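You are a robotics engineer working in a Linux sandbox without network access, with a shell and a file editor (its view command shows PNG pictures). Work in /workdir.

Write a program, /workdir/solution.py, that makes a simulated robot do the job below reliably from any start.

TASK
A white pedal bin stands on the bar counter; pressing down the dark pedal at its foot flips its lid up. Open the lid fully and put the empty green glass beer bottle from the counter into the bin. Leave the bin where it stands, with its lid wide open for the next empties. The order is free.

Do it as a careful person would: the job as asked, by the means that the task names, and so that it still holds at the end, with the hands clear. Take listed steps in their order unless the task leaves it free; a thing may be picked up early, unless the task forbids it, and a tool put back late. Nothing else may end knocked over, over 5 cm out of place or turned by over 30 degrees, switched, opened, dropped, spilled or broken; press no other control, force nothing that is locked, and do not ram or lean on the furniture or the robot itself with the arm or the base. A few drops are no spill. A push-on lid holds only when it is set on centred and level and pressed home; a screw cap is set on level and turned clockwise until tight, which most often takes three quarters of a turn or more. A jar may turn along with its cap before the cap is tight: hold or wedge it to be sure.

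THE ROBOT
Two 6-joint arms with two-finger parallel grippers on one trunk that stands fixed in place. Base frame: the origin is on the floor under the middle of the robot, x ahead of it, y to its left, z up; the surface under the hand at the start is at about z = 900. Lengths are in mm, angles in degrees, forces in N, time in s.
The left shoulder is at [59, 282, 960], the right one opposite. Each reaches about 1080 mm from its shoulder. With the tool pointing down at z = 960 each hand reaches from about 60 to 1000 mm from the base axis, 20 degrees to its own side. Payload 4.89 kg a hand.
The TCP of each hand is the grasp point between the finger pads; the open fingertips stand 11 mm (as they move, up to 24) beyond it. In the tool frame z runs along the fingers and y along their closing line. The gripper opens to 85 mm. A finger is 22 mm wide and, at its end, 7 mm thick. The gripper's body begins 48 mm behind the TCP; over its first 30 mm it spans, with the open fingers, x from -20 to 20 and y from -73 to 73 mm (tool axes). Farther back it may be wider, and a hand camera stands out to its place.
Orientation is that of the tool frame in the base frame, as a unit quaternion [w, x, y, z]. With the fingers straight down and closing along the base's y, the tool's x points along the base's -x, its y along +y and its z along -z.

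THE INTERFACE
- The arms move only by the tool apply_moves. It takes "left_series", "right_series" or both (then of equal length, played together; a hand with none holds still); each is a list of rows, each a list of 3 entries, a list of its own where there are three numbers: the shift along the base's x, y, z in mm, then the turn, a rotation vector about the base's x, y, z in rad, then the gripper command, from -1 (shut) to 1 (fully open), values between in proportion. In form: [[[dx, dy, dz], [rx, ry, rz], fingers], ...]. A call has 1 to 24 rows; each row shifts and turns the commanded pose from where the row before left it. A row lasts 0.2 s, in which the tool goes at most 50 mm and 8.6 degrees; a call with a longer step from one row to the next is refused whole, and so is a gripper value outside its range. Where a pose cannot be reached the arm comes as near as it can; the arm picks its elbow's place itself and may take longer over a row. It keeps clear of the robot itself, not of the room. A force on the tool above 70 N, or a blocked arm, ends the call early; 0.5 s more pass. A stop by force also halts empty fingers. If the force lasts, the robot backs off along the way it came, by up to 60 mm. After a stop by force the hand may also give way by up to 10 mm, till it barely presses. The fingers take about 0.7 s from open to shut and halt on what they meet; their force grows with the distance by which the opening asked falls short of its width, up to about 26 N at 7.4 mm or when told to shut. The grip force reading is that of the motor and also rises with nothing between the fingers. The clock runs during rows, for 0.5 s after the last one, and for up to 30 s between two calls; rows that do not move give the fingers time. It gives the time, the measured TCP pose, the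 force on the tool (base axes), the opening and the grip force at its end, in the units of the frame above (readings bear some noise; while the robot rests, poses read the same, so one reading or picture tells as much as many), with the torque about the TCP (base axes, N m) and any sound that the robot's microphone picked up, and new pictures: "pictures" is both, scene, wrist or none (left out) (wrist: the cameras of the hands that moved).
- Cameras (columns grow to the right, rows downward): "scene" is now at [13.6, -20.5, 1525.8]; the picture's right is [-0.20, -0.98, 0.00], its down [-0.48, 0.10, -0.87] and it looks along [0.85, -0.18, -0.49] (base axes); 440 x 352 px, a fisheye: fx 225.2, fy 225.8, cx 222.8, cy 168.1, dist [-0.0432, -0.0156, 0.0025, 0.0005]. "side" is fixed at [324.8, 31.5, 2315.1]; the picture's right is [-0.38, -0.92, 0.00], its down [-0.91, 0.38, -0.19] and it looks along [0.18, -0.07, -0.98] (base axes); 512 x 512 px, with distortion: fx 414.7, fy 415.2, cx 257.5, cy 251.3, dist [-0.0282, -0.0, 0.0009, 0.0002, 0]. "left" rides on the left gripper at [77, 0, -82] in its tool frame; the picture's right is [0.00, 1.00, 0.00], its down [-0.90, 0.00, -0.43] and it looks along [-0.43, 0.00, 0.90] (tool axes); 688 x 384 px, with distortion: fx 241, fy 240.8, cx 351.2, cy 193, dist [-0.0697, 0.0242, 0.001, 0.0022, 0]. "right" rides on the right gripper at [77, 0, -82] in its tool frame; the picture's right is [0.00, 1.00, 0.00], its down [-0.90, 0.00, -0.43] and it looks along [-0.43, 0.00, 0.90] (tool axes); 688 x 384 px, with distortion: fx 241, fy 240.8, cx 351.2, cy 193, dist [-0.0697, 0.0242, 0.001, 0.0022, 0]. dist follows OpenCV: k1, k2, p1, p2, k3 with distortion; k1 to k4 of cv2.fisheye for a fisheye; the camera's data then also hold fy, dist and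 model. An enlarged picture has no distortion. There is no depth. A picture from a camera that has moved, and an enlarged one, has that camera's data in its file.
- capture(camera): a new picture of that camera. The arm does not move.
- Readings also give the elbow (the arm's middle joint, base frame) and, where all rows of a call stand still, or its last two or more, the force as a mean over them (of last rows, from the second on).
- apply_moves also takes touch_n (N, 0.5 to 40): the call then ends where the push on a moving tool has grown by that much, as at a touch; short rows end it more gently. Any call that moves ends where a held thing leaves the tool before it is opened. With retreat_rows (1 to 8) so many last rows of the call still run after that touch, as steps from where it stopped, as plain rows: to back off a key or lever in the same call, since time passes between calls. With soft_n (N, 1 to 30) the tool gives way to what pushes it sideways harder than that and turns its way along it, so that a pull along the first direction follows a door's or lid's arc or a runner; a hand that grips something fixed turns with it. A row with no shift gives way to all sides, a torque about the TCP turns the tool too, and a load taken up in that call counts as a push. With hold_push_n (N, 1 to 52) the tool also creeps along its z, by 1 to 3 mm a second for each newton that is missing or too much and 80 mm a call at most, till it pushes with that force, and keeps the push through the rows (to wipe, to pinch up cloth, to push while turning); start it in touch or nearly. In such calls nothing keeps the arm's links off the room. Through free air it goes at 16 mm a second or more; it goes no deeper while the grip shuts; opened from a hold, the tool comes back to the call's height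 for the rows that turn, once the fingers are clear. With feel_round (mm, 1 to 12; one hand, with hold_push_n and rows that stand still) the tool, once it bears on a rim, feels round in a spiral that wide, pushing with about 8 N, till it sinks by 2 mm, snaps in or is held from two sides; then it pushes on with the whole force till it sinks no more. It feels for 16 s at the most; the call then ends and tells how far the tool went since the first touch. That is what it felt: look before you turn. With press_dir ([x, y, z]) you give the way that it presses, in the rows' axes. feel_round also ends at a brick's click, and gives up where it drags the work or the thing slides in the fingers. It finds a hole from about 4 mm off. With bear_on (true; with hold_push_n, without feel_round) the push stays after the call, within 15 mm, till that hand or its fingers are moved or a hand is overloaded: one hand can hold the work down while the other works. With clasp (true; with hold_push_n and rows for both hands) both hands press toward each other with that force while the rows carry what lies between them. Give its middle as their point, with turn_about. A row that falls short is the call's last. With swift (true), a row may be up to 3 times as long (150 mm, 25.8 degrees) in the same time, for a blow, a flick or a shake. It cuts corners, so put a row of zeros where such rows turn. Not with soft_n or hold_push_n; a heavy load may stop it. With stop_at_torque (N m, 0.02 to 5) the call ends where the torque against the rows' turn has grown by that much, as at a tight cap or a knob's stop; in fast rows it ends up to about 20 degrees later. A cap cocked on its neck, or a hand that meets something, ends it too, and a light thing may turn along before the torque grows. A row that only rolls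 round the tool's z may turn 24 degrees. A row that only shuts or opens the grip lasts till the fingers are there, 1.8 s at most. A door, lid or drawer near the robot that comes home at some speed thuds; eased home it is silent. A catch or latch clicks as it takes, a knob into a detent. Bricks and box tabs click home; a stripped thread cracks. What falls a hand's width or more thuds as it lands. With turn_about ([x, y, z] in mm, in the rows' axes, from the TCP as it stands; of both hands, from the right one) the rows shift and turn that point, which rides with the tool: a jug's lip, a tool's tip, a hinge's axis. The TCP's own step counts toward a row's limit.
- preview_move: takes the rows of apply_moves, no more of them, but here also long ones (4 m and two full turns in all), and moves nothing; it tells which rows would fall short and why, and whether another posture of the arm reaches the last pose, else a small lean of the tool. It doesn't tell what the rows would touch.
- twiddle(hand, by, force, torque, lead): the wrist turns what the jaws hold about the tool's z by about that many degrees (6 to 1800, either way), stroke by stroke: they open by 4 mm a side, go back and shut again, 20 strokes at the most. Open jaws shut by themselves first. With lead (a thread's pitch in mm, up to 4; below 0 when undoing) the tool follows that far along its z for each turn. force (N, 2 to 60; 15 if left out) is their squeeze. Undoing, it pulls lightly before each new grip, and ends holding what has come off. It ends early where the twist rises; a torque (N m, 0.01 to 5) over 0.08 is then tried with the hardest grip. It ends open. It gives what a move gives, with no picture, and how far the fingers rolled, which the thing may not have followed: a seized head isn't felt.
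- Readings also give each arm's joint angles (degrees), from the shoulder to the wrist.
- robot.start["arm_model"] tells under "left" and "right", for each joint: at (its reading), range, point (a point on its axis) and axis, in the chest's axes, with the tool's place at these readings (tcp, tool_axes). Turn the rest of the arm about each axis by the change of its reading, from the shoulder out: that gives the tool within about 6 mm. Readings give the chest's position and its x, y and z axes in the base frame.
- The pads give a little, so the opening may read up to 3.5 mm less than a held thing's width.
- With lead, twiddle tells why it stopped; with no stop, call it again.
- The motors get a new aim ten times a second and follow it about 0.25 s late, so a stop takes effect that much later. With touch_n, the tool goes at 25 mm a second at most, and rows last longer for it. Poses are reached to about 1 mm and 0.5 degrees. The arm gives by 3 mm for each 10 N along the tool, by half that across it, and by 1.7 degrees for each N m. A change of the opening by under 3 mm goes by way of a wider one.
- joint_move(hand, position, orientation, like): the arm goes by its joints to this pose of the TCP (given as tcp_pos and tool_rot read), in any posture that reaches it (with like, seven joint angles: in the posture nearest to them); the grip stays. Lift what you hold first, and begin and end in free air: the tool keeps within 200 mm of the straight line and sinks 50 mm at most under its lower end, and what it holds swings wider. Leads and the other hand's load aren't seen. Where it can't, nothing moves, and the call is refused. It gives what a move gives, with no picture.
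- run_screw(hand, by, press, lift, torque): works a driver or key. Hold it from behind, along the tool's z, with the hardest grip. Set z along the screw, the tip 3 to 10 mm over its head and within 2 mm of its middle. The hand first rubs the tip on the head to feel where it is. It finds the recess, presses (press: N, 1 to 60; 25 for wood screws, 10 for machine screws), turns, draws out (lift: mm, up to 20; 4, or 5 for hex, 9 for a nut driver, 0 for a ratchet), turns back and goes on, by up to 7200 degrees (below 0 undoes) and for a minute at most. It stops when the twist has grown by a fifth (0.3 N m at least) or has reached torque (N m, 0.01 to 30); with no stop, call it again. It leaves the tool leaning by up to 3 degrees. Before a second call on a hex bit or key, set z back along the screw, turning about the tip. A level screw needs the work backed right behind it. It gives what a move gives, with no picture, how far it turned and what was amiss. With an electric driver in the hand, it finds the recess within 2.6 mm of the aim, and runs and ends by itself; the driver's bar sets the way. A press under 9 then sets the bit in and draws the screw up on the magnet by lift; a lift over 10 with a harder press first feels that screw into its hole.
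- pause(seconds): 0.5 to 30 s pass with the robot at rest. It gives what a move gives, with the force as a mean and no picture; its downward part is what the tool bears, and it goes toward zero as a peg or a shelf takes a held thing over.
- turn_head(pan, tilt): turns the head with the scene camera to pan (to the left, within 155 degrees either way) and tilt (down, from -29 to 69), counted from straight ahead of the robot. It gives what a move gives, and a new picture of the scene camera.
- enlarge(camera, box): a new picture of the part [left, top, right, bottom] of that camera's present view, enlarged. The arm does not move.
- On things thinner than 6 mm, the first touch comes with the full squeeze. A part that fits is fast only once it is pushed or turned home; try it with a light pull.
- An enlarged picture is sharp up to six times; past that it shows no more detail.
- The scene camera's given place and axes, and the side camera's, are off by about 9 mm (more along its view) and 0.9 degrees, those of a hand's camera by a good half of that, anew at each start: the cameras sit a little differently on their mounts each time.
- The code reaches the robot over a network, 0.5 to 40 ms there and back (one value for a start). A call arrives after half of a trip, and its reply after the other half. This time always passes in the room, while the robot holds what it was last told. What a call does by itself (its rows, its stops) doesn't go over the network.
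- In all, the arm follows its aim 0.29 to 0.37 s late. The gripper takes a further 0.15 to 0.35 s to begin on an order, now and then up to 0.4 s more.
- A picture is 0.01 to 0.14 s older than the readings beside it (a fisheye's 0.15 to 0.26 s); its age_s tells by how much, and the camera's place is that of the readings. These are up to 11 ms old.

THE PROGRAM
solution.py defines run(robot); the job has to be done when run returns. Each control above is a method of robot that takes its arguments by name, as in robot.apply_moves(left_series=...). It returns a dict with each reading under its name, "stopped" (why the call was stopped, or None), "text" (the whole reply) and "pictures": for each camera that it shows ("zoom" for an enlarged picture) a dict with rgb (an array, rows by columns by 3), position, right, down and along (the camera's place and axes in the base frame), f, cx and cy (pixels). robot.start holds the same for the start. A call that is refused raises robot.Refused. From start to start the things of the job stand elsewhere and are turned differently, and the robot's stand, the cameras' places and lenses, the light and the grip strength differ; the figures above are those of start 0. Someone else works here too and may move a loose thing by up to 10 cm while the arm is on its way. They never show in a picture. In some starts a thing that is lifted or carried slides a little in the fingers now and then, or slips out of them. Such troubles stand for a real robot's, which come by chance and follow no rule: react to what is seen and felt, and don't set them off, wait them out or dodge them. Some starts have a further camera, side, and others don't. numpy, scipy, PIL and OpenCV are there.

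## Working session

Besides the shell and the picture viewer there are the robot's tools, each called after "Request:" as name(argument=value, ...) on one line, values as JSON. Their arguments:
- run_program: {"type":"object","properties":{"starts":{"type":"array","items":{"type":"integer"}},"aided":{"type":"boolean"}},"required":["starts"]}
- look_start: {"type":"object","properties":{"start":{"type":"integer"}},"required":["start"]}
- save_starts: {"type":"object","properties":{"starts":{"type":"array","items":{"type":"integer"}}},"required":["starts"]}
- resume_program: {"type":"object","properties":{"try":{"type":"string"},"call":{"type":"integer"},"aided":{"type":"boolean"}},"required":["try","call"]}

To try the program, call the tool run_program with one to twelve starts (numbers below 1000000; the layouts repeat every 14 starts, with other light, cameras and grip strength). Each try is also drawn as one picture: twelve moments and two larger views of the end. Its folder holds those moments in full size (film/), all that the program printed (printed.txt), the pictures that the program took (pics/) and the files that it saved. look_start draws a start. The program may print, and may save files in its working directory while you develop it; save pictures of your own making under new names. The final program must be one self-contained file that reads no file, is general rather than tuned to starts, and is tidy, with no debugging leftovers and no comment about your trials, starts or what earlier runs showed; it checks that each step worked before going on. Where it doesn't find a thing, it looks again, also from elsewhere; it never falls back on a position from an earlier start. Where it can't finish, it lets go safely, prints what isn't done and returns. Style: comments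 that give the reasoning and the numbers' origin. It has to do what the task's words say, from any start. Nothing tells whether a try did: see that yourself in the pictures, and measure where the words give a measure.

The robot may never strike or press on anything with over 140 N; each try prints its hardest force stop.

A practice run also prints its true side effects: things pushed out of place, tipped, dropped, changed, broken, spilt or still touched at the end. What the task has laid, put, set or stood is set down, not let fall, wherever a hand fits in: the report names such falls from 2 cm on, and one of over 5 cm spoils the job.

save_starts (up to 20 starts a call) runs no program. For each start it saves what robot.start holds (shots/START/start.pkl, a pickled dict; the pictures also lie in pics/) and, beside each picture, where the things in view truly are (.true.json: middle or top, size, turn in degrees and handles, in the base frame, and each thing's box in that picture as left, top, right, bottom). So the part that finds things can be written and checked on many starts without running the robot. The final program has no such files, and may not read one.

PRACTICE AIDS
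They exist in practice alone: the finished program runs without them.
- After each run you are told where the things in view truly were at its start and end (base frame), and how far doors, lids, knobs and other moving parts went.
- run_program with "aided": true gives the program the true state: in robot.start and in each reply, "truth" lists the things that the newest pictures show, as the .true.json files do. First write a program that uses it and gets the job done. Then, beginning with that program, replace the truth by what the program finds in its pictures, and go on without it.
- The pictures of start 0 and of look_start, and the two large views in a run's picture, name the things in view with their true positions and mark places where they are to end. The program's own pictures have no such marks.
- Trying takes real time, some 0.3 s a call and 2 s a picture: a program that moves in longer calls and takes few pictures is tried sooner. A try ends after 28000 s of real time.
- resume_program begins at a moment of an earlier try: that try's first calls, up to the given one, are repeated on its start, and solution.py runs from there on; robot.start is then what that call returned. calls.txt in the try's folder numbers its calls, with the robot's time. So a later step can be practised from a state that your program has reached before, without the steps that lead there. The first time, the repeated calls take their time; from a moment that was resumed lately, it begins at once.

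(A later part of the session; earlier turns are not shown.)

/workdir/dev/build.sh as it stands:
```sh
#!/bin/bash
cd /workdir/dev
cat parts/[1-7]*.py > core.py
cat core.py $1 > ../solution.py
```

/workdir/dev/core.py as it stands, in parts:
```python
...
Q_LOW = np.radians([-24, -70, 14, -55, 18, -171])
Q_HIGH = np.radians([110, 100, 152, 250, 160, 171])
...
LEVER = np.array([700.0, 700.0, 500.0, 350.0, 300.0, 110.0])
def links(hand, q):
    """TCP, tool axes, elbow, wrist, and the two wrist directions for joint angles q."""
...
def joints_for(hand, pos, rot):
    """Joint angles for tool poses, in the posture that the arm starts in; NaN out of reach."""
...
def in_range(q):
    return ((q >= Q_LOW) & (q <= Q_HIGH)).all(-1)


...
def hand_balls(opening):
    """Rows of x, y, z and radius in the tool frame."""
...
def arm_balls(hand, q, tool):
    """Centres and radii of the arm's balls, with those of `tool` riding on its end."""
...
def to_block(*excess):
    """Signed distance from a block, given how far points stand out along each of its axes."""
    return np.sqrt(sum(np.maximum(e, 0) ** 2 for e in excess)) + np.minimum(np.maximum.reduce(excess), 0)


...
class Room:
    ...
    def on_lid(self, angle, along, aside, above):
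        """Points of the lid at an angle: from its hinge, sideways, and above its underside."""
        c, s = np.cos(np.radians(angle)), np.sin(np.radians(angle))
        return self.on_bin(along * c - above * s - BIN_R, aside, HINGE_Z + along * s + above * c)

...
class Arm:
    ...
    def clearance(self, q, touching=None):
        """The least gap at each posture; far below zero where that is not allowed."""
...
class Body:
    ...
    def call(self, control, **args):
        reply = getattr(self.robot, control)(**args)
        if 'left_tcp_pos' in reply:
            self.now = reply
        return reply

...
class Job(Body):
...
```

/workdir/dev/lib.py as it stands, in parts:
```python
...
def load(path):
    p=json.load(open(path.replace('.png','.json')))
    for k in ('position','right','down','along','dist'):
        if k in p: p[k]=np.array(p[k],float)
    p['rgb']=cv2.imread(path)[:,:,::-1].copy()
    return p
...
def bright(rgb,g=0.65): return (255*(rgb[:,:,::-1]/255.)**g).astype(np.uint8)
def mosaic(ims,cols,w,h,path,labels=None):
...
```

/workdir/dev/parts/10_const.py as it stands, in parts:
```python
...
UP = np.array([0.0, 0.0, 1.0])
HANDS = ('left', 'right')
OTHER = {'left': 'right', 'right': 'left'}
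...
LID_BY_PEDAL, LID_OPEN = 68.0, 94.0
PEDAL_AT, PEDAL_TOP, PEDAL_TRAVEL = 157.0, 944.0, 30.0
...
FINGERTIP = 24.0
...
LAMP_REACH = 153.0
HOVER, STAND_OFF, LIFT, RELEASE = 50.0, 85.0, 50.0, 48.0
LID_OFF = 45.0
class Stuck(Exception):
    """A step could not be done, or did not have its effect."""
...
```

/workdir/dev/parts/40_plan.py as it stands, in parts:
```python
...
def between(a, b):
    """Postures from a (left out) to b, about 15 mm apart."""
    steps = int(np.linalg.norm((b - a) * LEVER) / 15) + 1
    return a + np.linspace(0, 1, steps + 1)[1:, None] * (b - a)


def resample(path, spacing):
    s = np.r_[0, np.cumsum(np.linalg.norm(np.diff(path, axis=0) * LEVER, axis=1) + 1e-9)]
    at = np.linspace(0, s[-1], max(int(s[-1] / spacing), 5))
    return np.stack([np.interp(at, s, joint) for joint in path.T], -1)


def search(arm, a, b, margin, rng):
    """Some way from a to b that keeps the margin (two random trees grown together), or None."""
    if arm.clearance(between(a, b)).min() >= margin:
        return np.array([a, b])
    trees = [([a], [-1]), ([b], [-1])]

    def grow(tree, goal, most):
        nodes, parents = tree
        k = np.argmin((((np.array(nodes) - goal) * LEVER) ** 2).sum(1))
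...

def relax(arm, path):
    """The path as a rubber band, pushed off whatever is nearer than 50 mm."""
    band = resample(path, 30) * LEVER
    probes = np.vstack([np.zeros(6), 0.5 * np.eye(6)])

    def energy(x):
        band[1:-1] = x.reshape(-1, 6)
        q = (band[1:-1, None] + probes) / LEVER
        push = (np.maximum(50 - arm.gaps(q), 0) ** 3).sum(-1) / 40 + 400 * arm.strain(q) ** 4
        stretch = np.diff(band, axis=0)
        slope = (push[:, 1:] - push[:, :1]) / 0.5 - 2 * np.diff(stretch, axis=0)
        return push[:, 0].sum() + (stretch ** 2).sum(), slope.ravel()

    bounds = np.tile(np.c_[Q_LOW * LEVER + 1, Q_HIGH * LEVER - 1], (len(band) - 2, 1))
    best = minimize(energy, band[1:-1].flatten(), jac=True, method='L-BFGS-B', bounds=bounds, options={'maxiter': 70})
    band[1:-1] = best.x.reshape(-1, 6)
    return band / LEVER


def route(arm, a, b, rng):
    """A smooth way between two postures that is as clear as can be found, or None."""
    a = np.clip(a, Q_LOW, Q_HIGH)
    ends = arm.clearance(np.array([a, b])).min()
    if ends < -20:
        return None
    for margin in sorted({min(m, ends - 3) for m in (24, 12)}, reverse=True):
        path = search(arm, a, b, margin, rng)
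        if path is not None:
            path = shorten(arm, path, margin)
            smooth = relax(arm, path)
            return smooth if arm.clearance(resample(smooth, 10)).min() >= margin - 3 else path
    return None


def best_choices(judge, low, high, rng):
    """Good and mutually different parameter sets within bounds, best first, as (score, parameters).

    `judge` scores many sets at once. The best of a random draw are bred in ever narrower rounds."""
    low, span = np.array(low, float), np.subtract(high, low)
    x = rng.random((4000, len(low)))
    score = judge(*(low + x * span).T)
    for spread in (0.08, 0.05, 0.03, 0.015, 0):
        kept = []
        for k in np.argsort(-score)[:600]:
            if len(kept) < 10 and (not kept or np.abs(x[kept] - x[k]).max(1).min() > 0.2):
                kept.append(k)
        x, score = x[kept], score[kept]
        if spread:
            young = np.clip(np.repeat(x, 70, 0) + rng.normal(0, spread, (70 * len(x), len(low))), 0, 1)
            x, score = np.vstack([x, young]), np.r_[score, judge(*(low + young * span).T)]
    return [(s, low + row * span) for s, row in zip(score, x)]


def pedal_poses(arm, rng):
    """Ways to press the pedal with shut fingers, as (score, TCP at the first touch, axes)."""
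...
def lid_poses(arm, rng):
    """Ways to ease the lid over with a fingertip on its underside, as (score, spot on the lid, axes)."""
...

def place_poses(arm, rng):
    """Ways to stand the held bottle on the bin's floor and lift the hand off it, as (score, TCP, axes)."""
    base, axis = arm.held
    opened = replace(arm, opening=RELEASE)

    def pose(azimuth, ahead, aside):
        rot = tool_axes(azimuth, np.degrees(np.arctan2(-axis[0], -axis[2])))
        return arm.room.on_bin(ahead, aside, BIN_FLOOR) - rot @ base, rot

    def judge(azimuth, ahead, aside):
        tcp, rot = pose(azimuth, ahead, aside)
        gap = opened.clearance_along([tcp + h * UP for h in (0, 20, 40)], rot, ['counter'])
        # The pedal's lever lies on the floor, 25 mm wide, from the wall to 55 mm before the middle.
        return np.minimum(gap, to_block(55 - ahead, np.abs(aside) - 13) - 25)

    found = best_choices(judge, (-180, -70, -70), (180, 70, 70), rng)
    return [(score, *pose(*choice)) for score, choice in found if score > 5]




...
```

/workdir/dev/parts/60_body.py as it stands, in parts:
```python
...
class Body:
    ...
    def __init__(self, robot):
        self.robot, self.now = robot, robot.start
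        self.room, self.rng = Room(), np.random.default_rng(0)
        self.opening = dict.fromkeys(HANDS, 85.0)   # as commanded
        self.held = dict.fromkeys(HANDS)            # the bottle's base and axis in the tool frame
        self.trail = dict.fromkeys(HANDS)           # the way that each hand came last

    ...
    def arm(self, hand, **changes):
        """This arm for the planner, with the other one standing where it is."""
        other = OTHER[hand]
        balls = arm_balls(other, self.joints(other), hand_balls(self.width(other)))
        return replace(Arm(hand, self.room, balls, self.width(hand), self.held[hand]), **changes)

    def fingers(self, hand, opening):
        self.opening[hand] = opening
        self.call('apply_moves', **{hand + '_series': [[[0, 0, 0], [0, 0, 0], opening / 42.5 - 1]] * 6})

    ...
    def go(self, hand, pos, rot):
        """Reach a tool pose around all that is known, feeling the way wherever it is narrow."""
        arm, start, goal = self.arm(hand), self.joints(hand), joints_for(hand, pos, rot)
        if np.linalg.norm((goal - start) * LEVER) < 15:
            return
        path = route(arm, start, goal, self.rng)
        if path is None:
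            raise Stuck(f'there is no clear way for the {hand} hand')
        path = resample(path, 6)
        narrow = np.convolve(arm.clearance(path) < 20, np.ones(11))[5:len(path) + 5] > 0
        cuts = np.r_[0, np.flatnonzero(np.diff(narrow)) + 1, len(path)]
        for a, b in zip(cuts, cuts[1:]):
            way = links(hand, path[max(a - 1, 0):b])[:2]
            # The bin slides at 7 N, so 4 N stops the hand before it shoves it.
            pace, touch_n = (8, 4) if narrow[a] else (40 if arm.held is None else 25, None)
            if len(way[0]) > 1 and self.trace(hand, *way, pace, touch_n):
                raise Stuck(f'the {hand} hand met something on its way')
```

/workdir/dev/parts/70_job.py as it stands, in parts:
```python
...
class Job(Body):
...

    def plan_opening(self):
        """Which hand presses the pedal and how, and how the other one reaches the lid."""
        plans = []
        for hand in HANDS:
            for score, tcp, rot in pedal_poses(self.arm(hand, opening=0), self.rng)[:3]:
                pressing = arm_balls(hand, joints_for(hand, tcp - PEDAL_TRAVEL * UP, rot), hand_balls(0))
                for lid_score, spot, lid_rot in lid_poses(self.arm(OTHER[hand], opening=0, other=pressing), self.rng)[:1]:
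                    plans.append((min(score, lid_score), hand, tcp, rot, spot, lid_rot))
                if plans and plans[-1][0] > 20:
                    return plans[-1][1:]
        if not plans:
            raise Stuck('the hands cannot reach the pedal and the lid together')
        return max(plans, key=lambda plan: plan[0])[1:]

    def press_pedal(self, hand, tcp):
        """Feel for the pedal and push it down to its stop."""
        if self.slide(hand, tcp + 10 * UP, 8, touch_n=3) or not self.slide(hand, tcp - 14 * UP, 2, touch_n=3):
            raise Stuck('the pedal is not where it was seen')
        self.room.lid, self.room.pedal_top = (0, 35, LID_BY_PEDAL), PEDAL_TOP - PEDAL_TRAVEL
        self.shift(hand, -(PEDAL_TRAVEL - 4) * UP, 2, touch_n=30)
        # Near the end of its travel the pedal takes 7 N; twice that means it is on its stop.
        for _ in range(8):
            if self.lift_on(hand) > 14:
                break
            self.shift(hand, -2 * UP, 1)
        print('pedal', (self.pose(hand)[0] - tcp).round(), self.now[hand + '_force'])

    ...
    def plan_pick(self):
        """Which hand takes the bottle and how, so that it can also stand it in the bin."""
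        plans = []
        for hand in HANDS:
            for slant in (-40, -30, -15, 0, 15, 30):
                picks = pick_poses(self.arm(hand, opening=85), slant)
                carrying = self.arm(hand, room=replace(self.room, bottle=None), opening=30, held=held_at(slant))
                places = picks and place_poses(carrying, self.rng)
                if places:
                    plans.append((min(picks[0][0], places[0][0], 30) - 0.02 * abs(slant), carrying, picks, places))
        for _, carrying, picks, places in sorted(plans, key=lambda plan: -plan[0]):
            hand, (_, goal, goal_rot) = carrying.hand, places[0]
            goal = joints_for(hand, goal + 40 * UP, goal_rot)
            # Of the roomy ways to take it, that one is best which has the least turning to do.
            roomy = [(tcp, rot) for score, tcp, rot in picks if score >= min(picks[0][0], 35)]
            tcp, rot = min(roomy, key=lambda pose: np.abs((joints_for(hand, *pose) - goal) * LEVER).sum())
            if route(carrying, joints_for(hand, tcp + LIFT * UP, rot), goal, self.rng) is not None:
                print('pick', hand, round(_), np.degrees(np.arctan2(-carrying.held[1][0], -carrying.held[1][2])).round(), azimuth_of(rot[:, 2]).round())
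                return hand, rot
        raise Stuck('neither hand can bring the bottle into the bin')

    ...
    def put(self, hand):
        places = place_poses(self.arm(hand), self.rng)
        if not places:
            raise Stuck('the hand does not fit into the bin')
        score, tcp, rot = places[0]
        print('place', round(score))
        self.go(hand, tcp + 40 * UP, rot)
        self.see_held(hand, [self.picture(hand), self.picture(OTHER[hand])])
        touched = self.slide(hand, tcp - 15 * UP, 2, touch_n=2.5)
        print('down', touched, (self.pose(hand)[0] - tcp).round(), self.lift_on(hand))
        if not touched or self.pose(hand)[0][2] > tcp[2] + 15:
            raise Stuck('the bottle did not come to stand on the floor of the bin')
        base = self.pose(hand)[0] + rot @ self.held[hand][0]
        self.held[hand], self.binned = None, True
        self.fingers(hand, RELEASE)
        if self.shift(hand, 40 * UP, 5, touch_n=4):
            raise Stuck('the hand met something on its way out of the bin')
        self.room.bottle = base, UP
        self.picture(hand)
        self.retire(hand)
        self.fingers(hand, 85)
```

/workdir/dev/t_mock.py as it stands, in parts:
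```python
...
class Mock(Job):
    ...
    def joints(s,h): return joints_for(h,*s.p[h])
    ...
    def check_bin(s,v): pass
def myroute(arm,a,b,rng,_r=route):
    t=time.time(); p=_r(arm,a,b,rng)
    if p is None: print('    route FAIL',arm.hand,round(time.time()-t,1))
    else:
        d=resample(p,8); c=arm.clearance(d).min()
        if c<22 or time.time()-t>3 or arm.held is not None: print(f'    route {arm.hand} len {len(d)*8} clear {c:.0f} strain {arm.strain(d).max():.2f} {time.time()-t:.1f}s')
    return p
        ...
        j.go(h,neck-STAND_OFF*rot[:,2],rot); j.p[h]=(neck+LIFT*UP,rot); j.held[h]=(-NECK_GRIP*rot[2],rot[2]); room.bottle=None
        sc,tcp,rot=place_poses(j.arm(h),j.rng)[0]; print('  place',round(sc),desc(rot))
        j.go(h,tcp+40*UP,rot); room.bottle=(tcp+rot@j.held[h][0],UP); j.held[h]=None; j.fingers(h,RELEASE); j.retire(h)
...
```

```bash
cd /workdir/dev; python3 - <<'EOF'
p='parts/40_plan.py'; s=open(p).read()
a=s.index("def search("); b=s.index("def relax(")
s=s[:a]+'''def search(hand, free, a, b, known, rng):
    """Some way from a to b through postures that are `free` (two random trees grown together), or None.

    `known` are postures of earlier routes, which lead the trees through passages found before."""
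    if free(between(a, b)).all():
        return np.array([a, b])
    trees = [([a], [-1]), ([b], [-1])]

    def grow(tree, goal, most):
        nodes, parents = tree
        k = np.argmin((((np.array(nodes) - goal) * LEVER) ** 2).sum(1))
        line = between(nodes[k], goal)
        count = np.argmin(np.r_[free(line[:most]), False])
        for i in range((count - 1) % 4, count, 4):
            nodes.append(line[i])
            parents.append(k)
            k = len(nodes) - 1
        return count > 0, count == len(line)

    def branch(tree):
        k, way = len(tree[0]) - 1, []
        while k >= 0:
            way.append(tree[0][k])
            k = tree[1][k]
        return way

    for i in range(2000):
        near, far = trees[i % 2], trees[1 - i % 2]
        if known and rng.random() < 0.3:
            goal = known[rng.integers(len(known))]
        else:
            # Free room is mostly overhead, so new goals are drawn from high nodes and a little above them.
            picks = np.array([near[0][k] for k in rng.integers(len(near[0]), size=rng.choice([1, 4, 12]))])
            pos, rot = links(hand, picks)[:2]
            k, scale = np.argmax(pos[:, 2]), rng.choice([0.3, 1.0, 2.0])
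            turn = Rotation.from_rotvec(scale * rng.normal(0, 0.2, 3)).as_matrix()
            goal = joints_for(hand, pos[k] + scale * (rng.normal(0, 60, 3) + 40 * UP), turn @ rot[k])
            if not in_range(goal):
                goal = np.clip(picks[k] + scale * rng.normal(0, 70, 6) / LEVER, Q_LOW, Q_HIGH)
        if grow(near, goal, 16)[0] and grow(far, near[0][-1], 60)[1]:
            return np.array(branch(trees[0])[::-1] + branch(trees[1]))
    return None


def shorten(free, path):
    """The path without the detours that straight joint moves can cut."""
    kept, i = [path[0]], 0
    while i < len(path) - 1:
        j = len(path) - 1
        while j > i + 1 and not free(between(path[i], path[j])).all():
            j -= max(1, (j - i) // 4)
        kept.append(path[j])
        i = j
    return np.array(kept)


'''+s[b:]
a=s.index("def route("); b=s.index("def best_choices(")
s=s[:a]+'''def route(arm, a, b, known, rng):
    """A smooth way between two postures that is as clear as can be found, or None."""
    ends = np.clip([a, b], Q_LOW, Q_HIGH)
    at_ends = arm.clearance(ends)
    if at_ends.min() < -20:
        return None

    def spare(q, margin):
        """Clearance beyond the margin; close to an end that has less, less is asked."""
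        funnel = at_ends - 3 + 0.06 * np.linalg.norm((q[:, None] - ends) * LEVER, axis=-1)
        return arm.clearance(q) - np.minimum(margin, funnel.min(1))

    for margin in (16, 7):
        def free(q):
            return spare(q, margin) >= 0

        path = search(arm.hand, free, *ends, known, rng)
        if path is not None:
            path = shorten(free, path)
            smooth = relax(arm, path)
            path = smooth if spare(resample(smooth, 10), margin).min() > -3 else path
            known.extend(resample(path, 50))
            return path
    return None


'''+s[b:]
s=s.replace('''def place_poses(arm, rng):
    """Ways to stand the held bottle on the bin's floor and lift the hand off it, as (score, TCP, axes)."""''','''def place_poses(arm, start, rng):
    """Ways to stand the held bottle on the bin's floor and lift the hand off it, as (score, TCP, axes).

    Given room enough, a posture near to `start` is best."""''')
s=s.replace('''        return np.minimum(gap, to_block(55 - ahead, np.abs(aside) - 13) - 25)
''','''        gap = np.minimum(gap, to_block(55 - ahead, np.abs(aside) - 13) - 25)
        travel = np.nan_to_num(np.linalg.norm((joints_for(arm.hand, tcp, rot) - start) * LEVER, axis=-1))
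        return np.minimum(gap, 28) * (1 - travel / 8000)
''')
open(p,'w').write(s)

p='parts/60_body.py'; s=open(p).read()
s=s.replace('''        self.trail = dict''','''        self.known = {hand: [] for hand in HANDS}   # postures of the routes found so far
        self.trail = dict''')
s=s.replace("path = route(arm, start, goal, self.rng)","path = self.plan(arm, start, goal)")
s=s.replace('''    def fingers(self''','''    def plan(self, arm, start, goal):
        return route(arm, start, goal, self.known[arm.hand], self.rng)

    def fingers(self''')
open(p,'w').write(s)

p='parts/70_job.py'; s=open(p).read()
a=s.index("    def plan_opening("); b=s.index("    def press_pedal(")
s=s[:a]+'''    def plan_opening(self):
        """Which hand presses the pedal and how, and how the other one reaches the lid."""
        raised, plans = replace(self.room, lid=(LID_BY_PEDAL,)), []
        for hand in HANDS:
            for score, tcp, rot in pedal_poses(self.arm(hand, opening=0), self.rng)[:2]:
                pressing = arm_balls(hand, joints_for(hand, tcp - PEDAL_TRAVEL * UP, rot), hand_balls(0))
                pusher = self.arm(OTHER[hand], room=raised, opening=0, other=pressing)
                plans += [(score + 2 * min(score, lid_score), pusher, hand, tcp, rot, spot, lid_rot)
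                          for lid_score, spot, lid_rot in lid_poses(pusher, self.rng)[:2]]
        for _, pusher, hand, tcp, rot, spot, lid_rot in sorted(plans, key=lambda plan: -plan[0])[:5]:
            ready = raised.on_lid(LID_BY_PEDAL, *spot, -LID_OFF) - FINGERTIP * lid_rot[:, 2]
            if self.plan(pusher, self.joints(pusher.hand), joints_for(pusher.hand, ready, lid_rot)) is not None:
                print('opening', round(_ / 3))
                return hand, tcp, rot, spot, lid_rot
        raise Stuck('the hands cannot reach the pedal and the lid together')

'''+s[b:]
s=s.replace("place_poses(carrying, self.rng)","place_poses(carrying, self.joints(hand), self.rng)")
s=s.replace("route(carrying, joints_for(hand, tcp + LIFT * UP, rot), goal, self.rng)","self.plan(carrying, joints_for(hand, tcp + LIFT * UP, rot), goal)")
s=s.replace("place_poses(self.arm(hand), self.rng)","place_poses(self.arm(hand), self.joints(hand), self.rng)")
s=s.replace("min(picks[0][0], places[0][0], 30) - 0.02 * abs(slant)","min(picks[0][0], places[0][0]) - 0.02 * abs(slant)")
open(p,'w').write(s)
p='parts/10_const.py'; s=open(p).read()
s=s.replace("HOVER, STAND_OFF, LIFT, RELEASE = 50.0, 85.0, 50.0, 48.0","HOVER, STAND_OFF, LIFT, RELEASE = 50.0, 85.0, 70.0, 48.0"); open(p,'w').write(s)
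p='t_mock.py'; s=open(p).read()
s=s.replace("def myroute(arm,a,b,rng,_r=route):\n    t=time.time(); p=_r(arm,a,b,rng)","def myroute(arm,a,b,known,rng,_r=route):\n    t=time.time(); p=_r(arm,a,b,known,rng)").replace("place_poses(j.arm(h),j.rng)","place_poses(j.arm(h),j.joints(h),j.rng)").replace("c=arm.clearance(d).min()","c=arm.clearance(d[8:-4]).min() if len(d)>14 else 99")
open(p,'w').write(s)
EOF
./build.sh aid.py; export OMP_NUM_THREADS=1 OPENBLAS_NUM_THREADS=1; python3 t_mock.py 0 1 2 3 4 5 6 > o1.txt 2>&1 & python3 t_mock.py 7 8 9 10 11 12 13 > o2.txt 2>&1; wait; cat o1.txt o2.txt
```

```text
layout 0
opening 16
  open left az-97 t48 [169. -99.] az89 t68
    route right len 1336 clear 21 strain 0.58 2.4s
pick right 25 -30.0 -162.0
  place 25 az128 t30
    route right len 1280 clear 18 strain 0.72 1.2s
    route right len 904 clear 20 strain 0.00 0.6s
  13s
layout 1
opening 23
  open left az-103 t27 [185.   5.] az-49 t76
    route left len 960 clear 20 strain 0.63 3.1s
pick left 6 -40.0 156.0
  place 6 az-48 t40
    route left len 944 clear 20 strain 0.64 1.8s
  13s
layout 2
opening 24
  open right az7 t29 [210.  -0.] az-39 t97
    route left len 696 clear 37 strain 0.62 1.2s
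pick left 24 -30.0 -96.0
  place 27 az-89 t30
    route left len 720 clear 38 strain 0.61 0.7s
  11s
layout 3
opening 23
  open right az4 t31 [208.   0.] az-18 t82
    route right len 784 clear 39 strain 0.65 0.9s
pick right 25 -0.0 0.0
  place 27 az-180 t0
    route right len 664 clear 40 strain 0.70 1.6s
  16s
layout 4
opening 22
  open right az-35 t45 [206.   0.] az-28 t87
    route left len 1088 clear 38 strain 0.71 1.6s
pick left 25 -30.0 18.0
  place 27 az28 t30
    route left len 656 clear 35 strain 0.69 0.9s
  12s
layout 5
opening 17
  open left az-104 t45 [ 167. -100.] az95 t72
    route left len 1168 clear 23 strain 0.55 1.6s
pick left 22 -30.0 -102.0
  place 20 az-116 t30
    route left len 1176 clear 24 strain 0.54 1.4s
  14s
layout 6
opening 23
  open left az-44 t32 [208.   0.] az1 t75
    route left len 704 clear 36 strain 0.82 1.1s
pick left 25 15.0 102.0
  place 27 az55 t15
    route left len 608 clear 38 strain 0.67 0.9s
  14s
layout 7
opening 24
  open right az-7 t32 [232.   0.] az-27 t70
    route right len 872 clear 39 strain 0.63 1.4s
pick right 26 15.0 156.0
  place 26 az87 t15
    route right len 832 clear 37 strain 0.63 1.1s
  14s
layout 8
opening 21
  open left az-67 t34 [231.  -0.] az2 t77
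    route left len 928 clear 34 strain 0.69 2.2s
pick left 24 -30.0 60.0
  place 27 az25 t30
    route left len 624 clear 34 strain 0.67 1.2s
  13s
layout 9
opening 20
  open right az66 t48 [205.   0.] az-30 t78
    route right len 664 clear 33 strain 0.64 0.8s
pick right 25 -30.0 -96.0
  place 27 az-76 t30
    route right len 616 clear 32 strain 0.70 0.7s
  14s
layout 10
opening 24
  open right az7 t29 [216.   0.] az-29 t91
    route right len 960 clear 37 strain 0.52 1.1s
pick right 25 -30.0 -84.0
  place 26 az-74 t30
    route right len 872 clear 33 strain 0.58 0.6s
  11s
layout 11
opening 23
  open left az-69 t29 [199.   1.] az-49 t67
    route right len 1760 clear 24 strain 0.55 3.0s
pick right 17 -30.0 30.0
  place 17 az-86 t30
    route right len 1576 clear 24 strain 0.67 1.4s
  14s
layout 12
opening 21
  open left az-48 t38 [220.  -0.] az5 t83
    route left len 840 clear 35 strain 0.62 1.6s
pick left 25 15.0 -144.0
  place 26 az-61 t15
    route left len 752 clear 33 strain 0.75 1.2s
  13s
layout 13
opening 24
  open right az-8 t30 [233.  -0.] az-21 t89
    route left len 664 clear 39 strain 0.60 1.0s
pick left 25 -30.0 -108.0
  place 27 az-99 t30
    route left len 680 clear 29 strain 0.58 1.2s
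  11s
```

Request:
run_program(starts=[2,5,1], aided=true)

```text
start 2: the program ran to its end; ended at 231 s after 103 calls; force stops 0; side effects: none; picture: runs/014_start2/film.png
truly, at the start (base frame, mm): pedal bin lid middle [750.0, -100.0, 1263.0], turned to -0.0 degrees (shut 0.0, open 94.0); empty beer bottle middle [431.0, -414.0, 1014.0], turned -37.0 degrees; pedal bin middle [751.0, -100.0, 1072.0], turned -90.0 degrees; paper cup middle [572.0, 352.0, 933.0], turned -90.0 degrees; yellow token tin lid middle [467.0, 479.0, 969.0], turned to -0.0 degrees (shut 0.0, open 95.0); olive money case lid middle [628.0, 471.0, 979.0], turned to -0.0 degrees (shut 0.0, open 95.0); order pad middle [442.0, 227.0, 904.0], turned -110.0 degrees; cream bowl middle [668.0, 276.0, 928.0], turned -90.0 degrees; marker pen middle [578.0, 166.0, 909.0], turned 5.0 degrees; pedal middle [601.0, -100.0, 939.0], turned to -0.0 degrees (shut 0.0, open 6.0); bar lamp switch middle [640.0, -421.0, 919.0], turned to 10.0 degrees (shut -10.0, open 10.0); paper napkins middle [688.0, 100.0, 966.0], turned -70.0 degrees; yellow token tin middle [468.0, 479.0, 930.0], turned -86.0 degrees; olive money case middle [629.0, 471.0, 935.0], turned -86.0 degrees; sticky notes middle [534.0, 64.0, 905.0], turned -80.0 degrees; napkin holder middle [688.0, 100.0, 947.0], turned -70.0 degrees
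truly, at the end (base frame, mm): pedal bin lid middle [899.0, -100.0, 1374.0], turned to 94.0 degrees (shut 0.0, open 94.0); empty beer bottle middle [746.0, -145.0, 1038.0], turned -27.0 degrees; pedal bin middle [751.0, -100.0, 1072.0], turned -90.0 degrees
truly, parts that move: pedal bin lid turns from 0 (shut) to 94 (open) degrees: -0 at the start, -0 to 94 on the way, 94 at the end; yellow token tin lid turns from 0 (shut) to 95 (open) degrees: -0 at the start, -0 to -0 on the way, -0 at the end; olive money case lid turns from 0 (shut) to 95 (open) degrees: -0 at the start, -0 to -0 on the way, -0 at the end; pedal turns from 0 (shut) to 6 (open) degrees: -0 at the start, -0 to 6.5 on the way, -0 at the end; bar lamp switch turns from -10 (shut) to 10 (open) degrees: 10 at the start, 10 to 10 on the way, 10 at the end
look left 40
opening 24
  heard click 60.0
pedal [  1.   0. -31.] [-1.6, -2.7, 18.7]
lid True 95
look left 35
pick left 25 -30.0 -96.0
weight -2.18 27.0 36.0
  held: centre off [-1. -1. -1.] tilt 1 w 27.0
place 27
  held: centre off [-1. -1. -0.] tilt 1 w 27.0
down True [ 1. -0.  0.] -2.1
look right 40
end 231.4 14.164476526

start 5: the program ran to its end; ended at 73 s after 37 calls; force stops 0; side effects: bin pedal is still touched; picture: runs/014_start5/film.png
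truly, at the start (base frame, mm): pedal bin lid middle [702.0, -82.0, 1263.0], turned to -0.0 degrees (shut 0.0, open 94.0); empty beer bottle middle [424.0, -122.0, 1014.0], turned 151.0 degrees; pedal bin middle [701.0, -82.0, 1072.0], turned 93.0 degrees; paper cup middle [571.0, 402.0, 933.0], turned -90.0 degrees; order pad middle [441.0, 277.0, 904.0], turned -110.0 degrees; marker pen middle [578.0, 216.0, 909.0], turned 5.0 degrees; cream bowl middle [668.0, 326.0, 928.0], turned -90.0 degrees; paper napkins middle [696.0, 155.0, 966.0], turned -70.0 degrees; yellow token tin lid middle [466.0, 529.0, 969.0], turned to -0.0 degrees (shut 0.0, open 95.0); olive money case lid middle [627.0, 521.0, 979.0], turned to -0.0 degrees (shut 0.0, open 95.0); sticky notes middle [533.0, 114.0, 905.0], turned -80.0 degrees; bar lamp switch middle [690.0, -371.0, 919.0], turned to 10.0 degrees (shut -10.0, open 10.0); napkin holder middle [696.0, 155.0, 947.0], turned -70.0 degrees; yellow token tin middle [467.0, 529.0, 930.0], turned -86.0 degrees; olive money case middle [628.0, 521.0, 935.0], turned -86.0 degrees
truly, at the end (base frame, mm): pedal bin lid middle [701.0, -82.0, 1271.0], turned to 3.5 degrees (shut 0.0, open 94.0); empty beer bottle middle [424.0, -122.0, 1014.0], turned 151.0 degrees; pedal bin middle [701.0, -82.0, 1072.0], turned 93.0 degrees; pedal middle [851.0, -75.0, 938.0], turned to 0.3 degrees (shut 0.0, open 6.0); paper napkins middle [696.0, 155.0, 966.0], turned -70.0 degrees; napkin holder middle [696.0, 155.0, 947.0], turned -70.0 degrees; sticky notes middle [533.0, 114.0, 905.0], turned -80.0 degrees; marker pen middle [578.0, 216.0, 909.0], turned 5.0 degrees; bar lamp switch middle [690.0, -371.0, 919.0], turned to 10.0 degrees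 (shut -10.0, open 10.0); cream bowl middle [668.0, 326.0, 928.0], turned -90.0 degrees
truly, parts that move: pedal bin lid turns from 0 (shut) to 94 (open) degrees: -0 at the start, -0 to 3.5 on the way, 3.5 at the end; yellow token tin lid turns from 0 (shut) to 95 (open) degrees: -0 at the start, -0 to -0 on the way, -0 at the end; olive money case lid turns from 0 (shut) to 95 (open) degrees: -0 at the start, -0 to -0 on the way, -0 at the end; bar lamp switch turns from -10 (shut) to 10 (open) degrees: 10 at the start, 10 to 10 on the way, 10 at the end; pedal turns from 0 (shut) to 6 (open) degrees: -0 at the start, -0 to 0.3 on the way, 0.3 at the end
look left 30
opening 17
pedal [ 1.  1. -4.] [-1.0, -0.8, 17.0]
STUCK the pedal did not lift the lid 72.9
end 72.9 3.561698479

start 1: the program ran to its end; ended at 70 s after 37 calls; force stops 0; side effects: bin pedal is still touched; picture: runs/014_start1/film.png
truly, at the start (base frame, mm): pedal bin lid middle [802.0, -163.0, 1263.0], turned to -0.0 degrees (shut 0.0, open 94.0); empty beer bottle middle [305.0, -31.0, 1014.0], turned -60.0 degrees; pedal bin middle [802.0, -164.0, 1072.0], turned -178.0 degrees; paper cup middle [560.0, 352.0, 933.0], turned -90.0 degrees; olive money case lid middle [616.0, 471.0, 979.0], turned to -0.0 degrees (shut 0.0, open 95.0); yellow token tin lid middle [455.0, 479.0, 969.0], turned to -0.0 degrees (shut 0.0, open 95.0); cream bowl middle [657.0, 276.0, 928.0], turned -90.0 degrees; order pad middle [430.0, 227.0, 904.0], turned -110.0 degrees; marker pen middle [567.0, 166.0, 909.0], turned 5.0 degrees; paper napkins middle [676.0, 100.0, 966.0], turned -70.0 degrees; yellow token tin middle [456.0, 479.0, 930.0], turned -86.0 degrees; olive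 money case middle [617.0, 471.0, 935.0], turned -86.0 degrees; bar lamp switch middle [690.0, -421.0, 919.0], turned to 10.0 degrees (shut -10.0, open 10.0); sticky notes middle [522.0, 64.0, 905.0], turned -80.0 degrees; napkin holder middle [676.0, 100.0, 947.0], turned -70.0 degrees; cash box lid middle [421.0, 637.0, 1005.0], turned to -0.0 degrees (shut 0.0, open 100.0)
truly, at the end (base frame, mm): pedal bin lid middle [802.0, -174.0, 1303.0], turned to 19.0 degrees (shut 0.0, open 94.0); empty beer bottle middle [305.0, -31.0, 1014.0], turned -60.0 degrees; pedal bin middle [802.0, -164.0, 1072.0], turned -178.0 degrees; pedal middle [796.0, -14.0, 931.0], turned to 1.8 degrees (shut 0.0, open 6.0); paper napkins middle [676.0, 100.0, 966.0], turned -70.0 degrees; napkin holder middle [676.0, 100.0, 947.0], turned -70.0 degrees; marker pen middle [567.0, 166.0, 909.0], turned 5.0 degrees; sticky notes middle [522.0, 64.0, 905.0], turned -80.0 degrees; cream bowl middle [657.0, 276.0, 928.0], turned -90.0 degrees; paper cup middle [560.0, 352.0, 933.0], turned -90.0 degrees; order pad middle [430.0, 227.0, 904.0], turned -110.0 degrees; bar lamp switch middle [690.0, -421.0, 919.0], turned to 10.0 degrees (shut -10.0, open 10.0)
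truly, parts that move: pedal bin lid turns from 0 (shut) to 94 (open) degrees: -0 at the start, -0 to 19 on the way, 19 at the end; olive money case lid turns from 0 (shut) to 95 (open) degrees: -0 at the start, -0 to -0 on the way, -0 at the end; yellow token tin lid turns from 0 (shut) to 95 (open) degrees: -0 at the start, -0 to -0 on the way, -0 at the end; bar lamp switch turns from -10 (shut) to 10 (open) degrees: 10 at the start, 10 to 10 on the way, 10 at the end; cash box lid turns from 0 (shut) to 100 (open) degrees: -0 at the start, -0 to -0 on the way, -0 at the end; pedal turns from 0 (shut) to 6 (open) degrees: -0 at the start, -0 to 1.8 on the way, 1.8 at the end
look left 40
opening 23
pedal [  0.   0. -11.] [-1.7, 2.5, 17.6]
STUCK the pedal did not lift the lid 70.2
end 70.2 2.910675799
```

View /workdir/runs/014_start5/film.png

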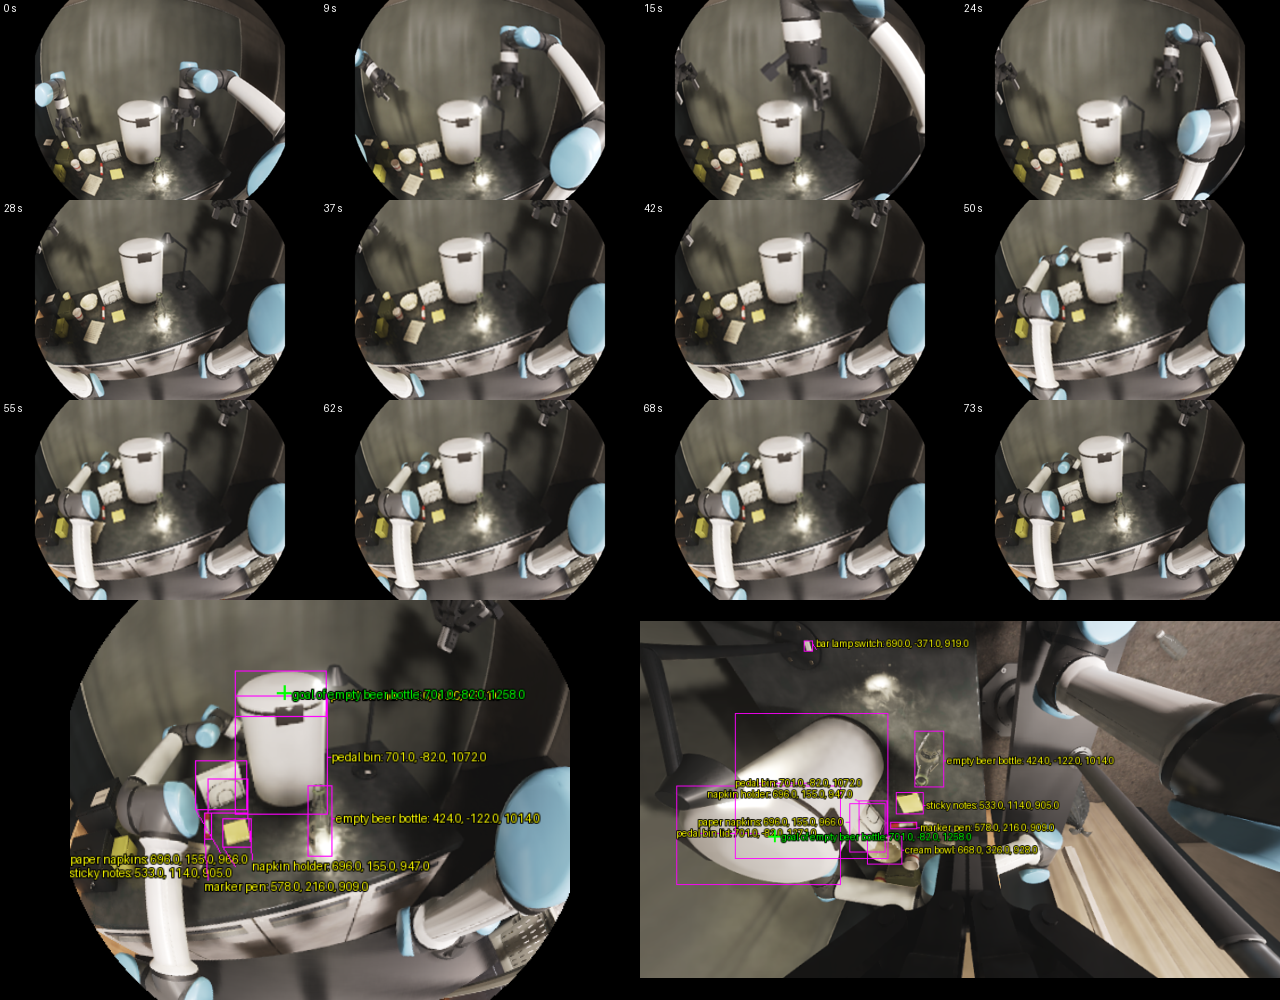

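```bash
cd /workdir/dev; tail -14 ../runs/014_start5/calls.txt; tail -12 ../runs/014_start1/calls.txt; python3 -c "
from lib import *
fs=sorted(glob.glob('../runs/014_start5/pics/*.png'))[4:]+sorted(glob.glob('../runs/014_start1/pics/*.png'))[-1:]+sorted(glob.glob('../runs/014_start1/pics/*zoom.png'))+sorted(glob.glob('../runs/014_start1/pics/*right.png'))[2:3]
print(fs)
mosaic([bright(load(f)['rgb'],0.7) for f in fs],3,688,384,'m.png',[f[8:] for f in fs])
"
```

```text
24 50.3 s capture
25 53.0 s apply_moves
26 55.3 s apply_moves
27 58.4 s apply_moves
28 60.0 s pause
29 61.7 s apply_moves
30 63.2 s pause
31 64.9 s apply_moves
32 66.4 s pause
33 68.2 s apply_moves
34 69.7 s pause
35 71.4 s apply_moves
36 72.9 s pause
37 72.9 s capture
26 52.3 s apply_moves
27 56.2 s apply_moves
28 57.7 s pause
29 59.4 s apply_moves
30 60.9 s pause
31 62.5 s apply_moves
32 64.0 s pause
33 65.6 s apply_moves
34 67.1 s pause
35 68.7 s apply_moves
36 70.2 s pause
37 70.2 s capture
['../runs/014_start5/pics/005_left.png', '../runs/014_start5/pics/007_left.png', '../runs/014_start5/pics/010_right.png', '../runs/014_start5/pics/014_right.png', '../runs/014_start5/pics/016_right.png', '../runs/014_start5/pics/017_scene.png', '../runs/014_start5/pics/018_zoom.png', '../runs/014_start5/pics/020_left.png', '../runs/014_start5/pics/023_left.png', '../runs/014_start5/pics/029_left.png', '../runs/014_start5/pics/030_right.png', '../runs/014_start5/pics/046_right.png', '../runs/014_start1/pics/046_right.png', '../runs/014_start1/pics/018_zoom.png', '../runs/014_start1/pics/014_right.png']
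```

View /workdir/dev/m.png

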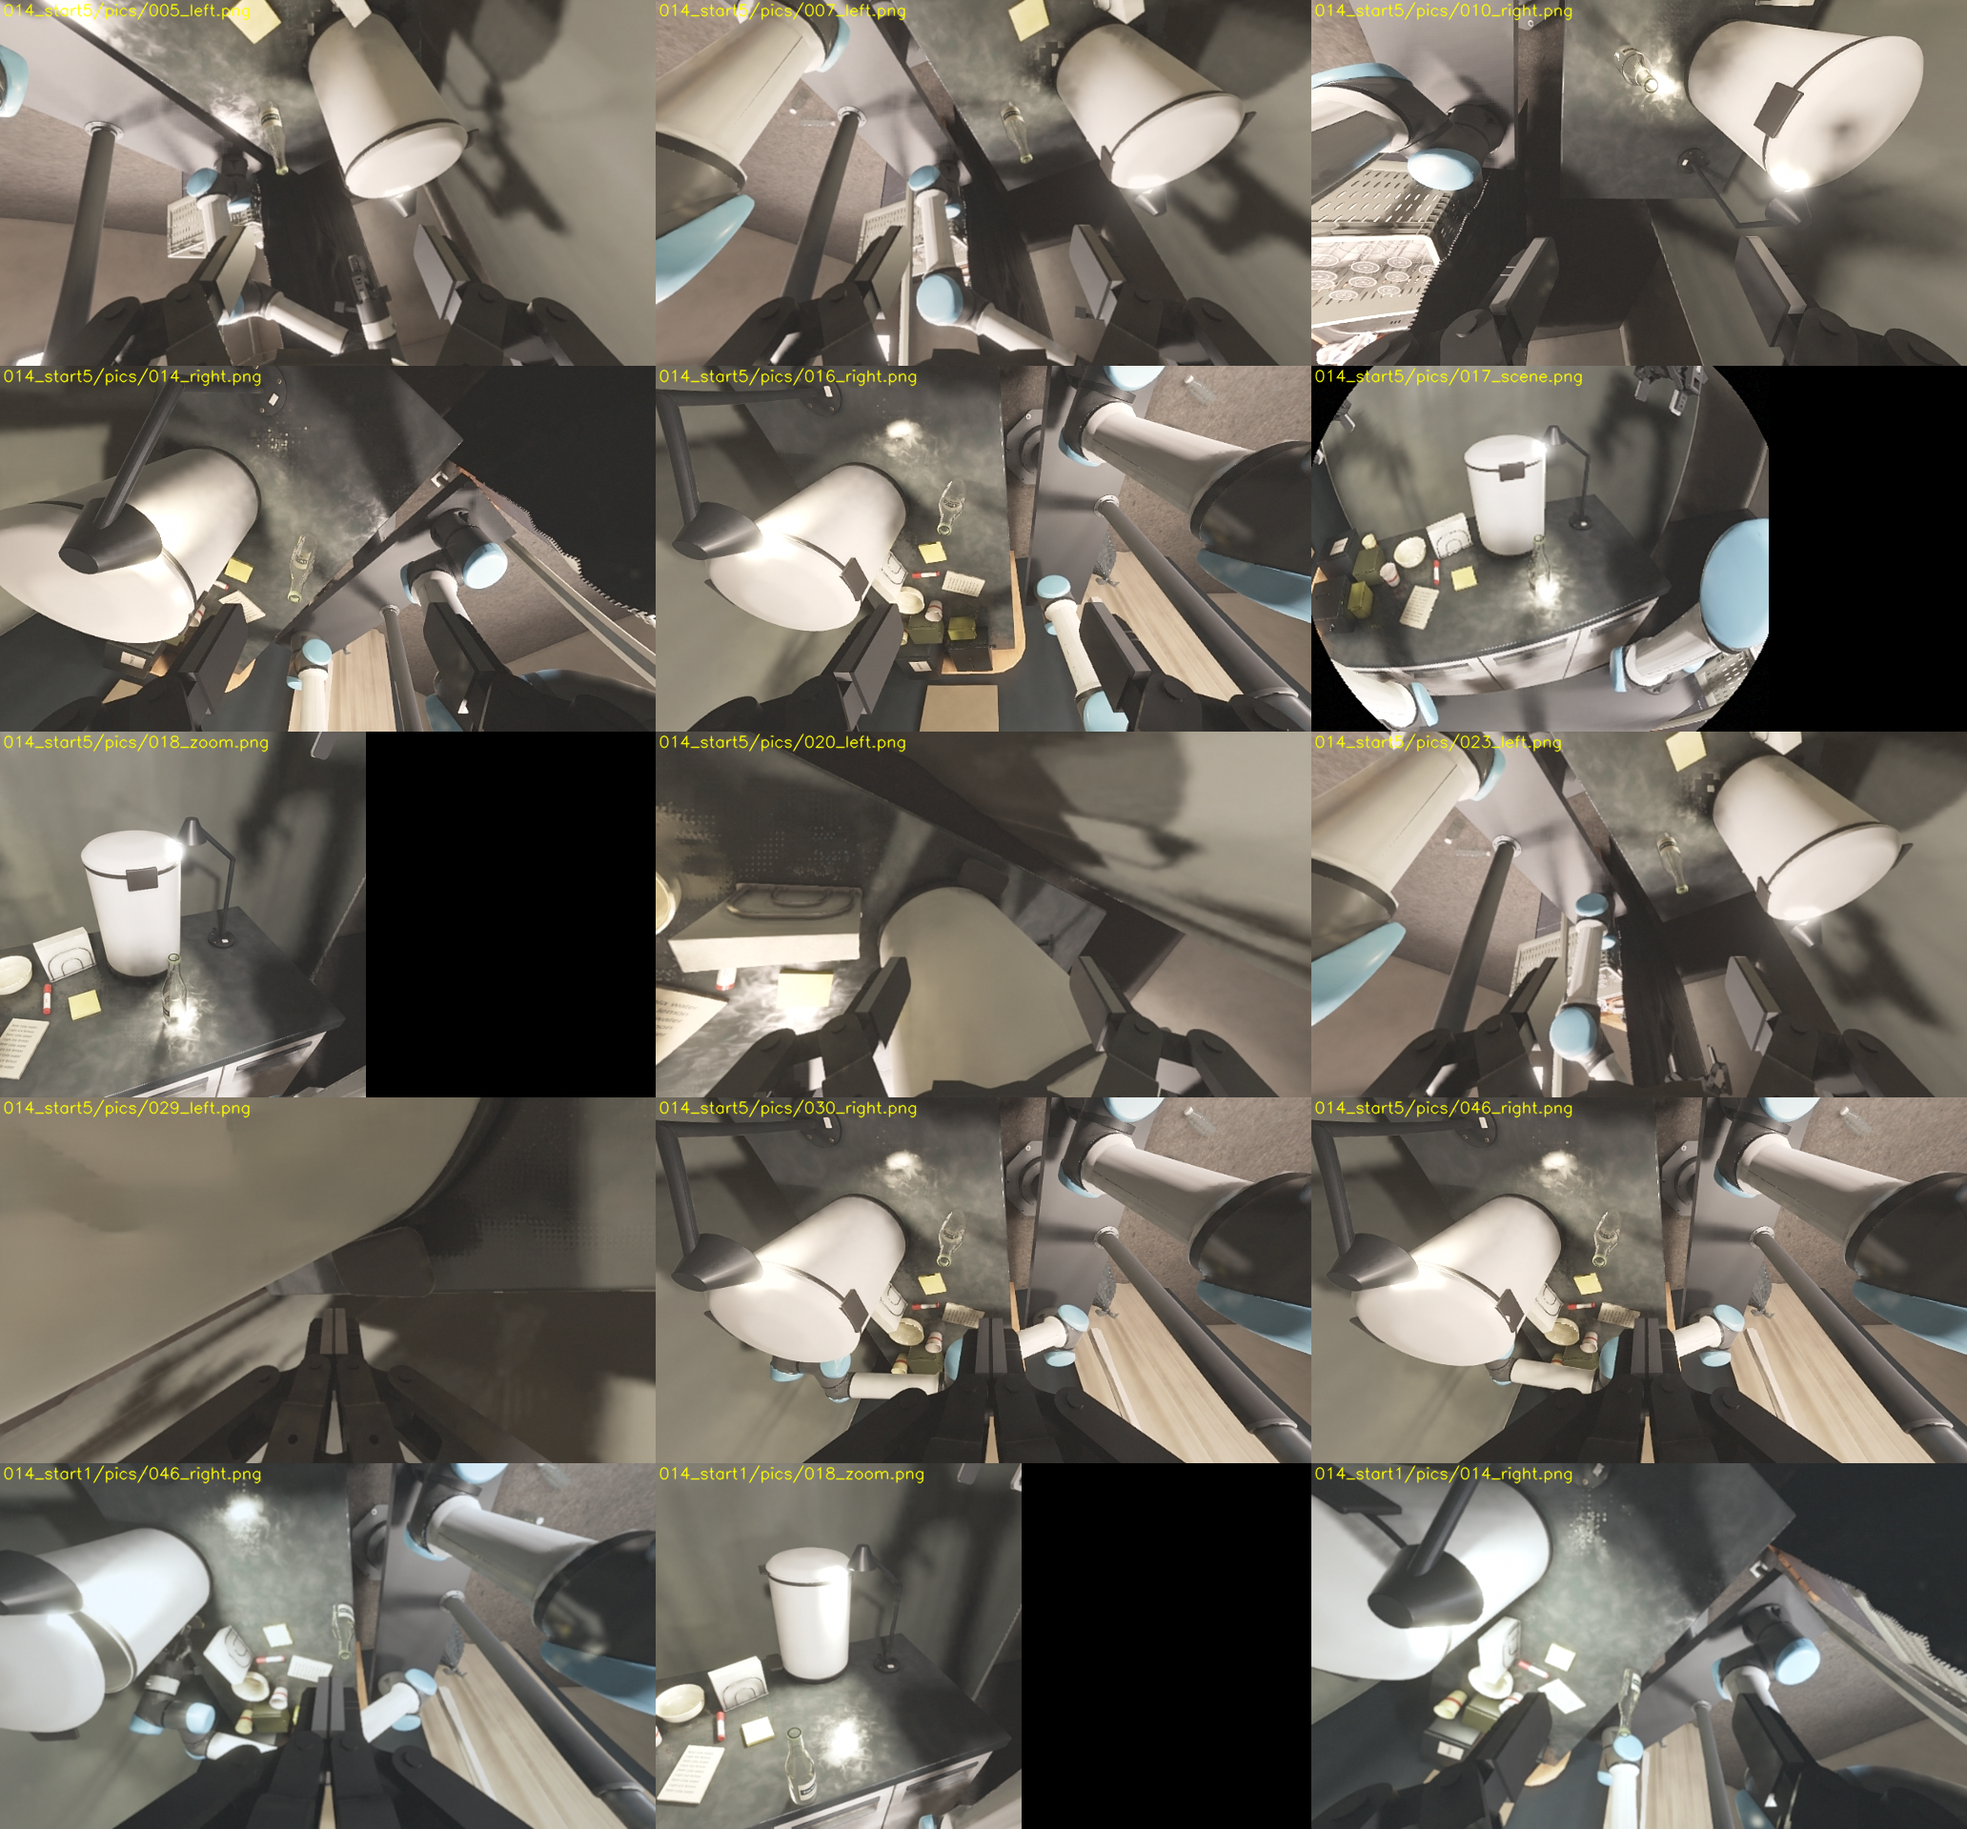

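```bash
cd /workdir/dev; cat > exp4.py <<'EOF'

def run(robot):
    job = Job(robot); job.opening = dict(left=0, right=0)
    for k in range(14):
        job.call('apply_moves', left_series=[[[0, 0, -1], [0, 0, 0], -1]] * 2 + [[[0, 0, 0], [0, 0, 0], -1]] * 3, pictures='scene')
        t = {t['name']: t for t in job.now['truth']}
        f = job.now['left_mean force']; b = t['pedal bin']
        print(job.now['left_tcp_pos'], f, t['pedal bin lid']['now'], b['centre'], b['yaw'], b['tilt'])
        if f[2] > 45: break
    job.call('enlarge', camera='right', box=[0, 60, 300, 260])
EOF
./build.sh exp4.py
```

```text
(no output)
```

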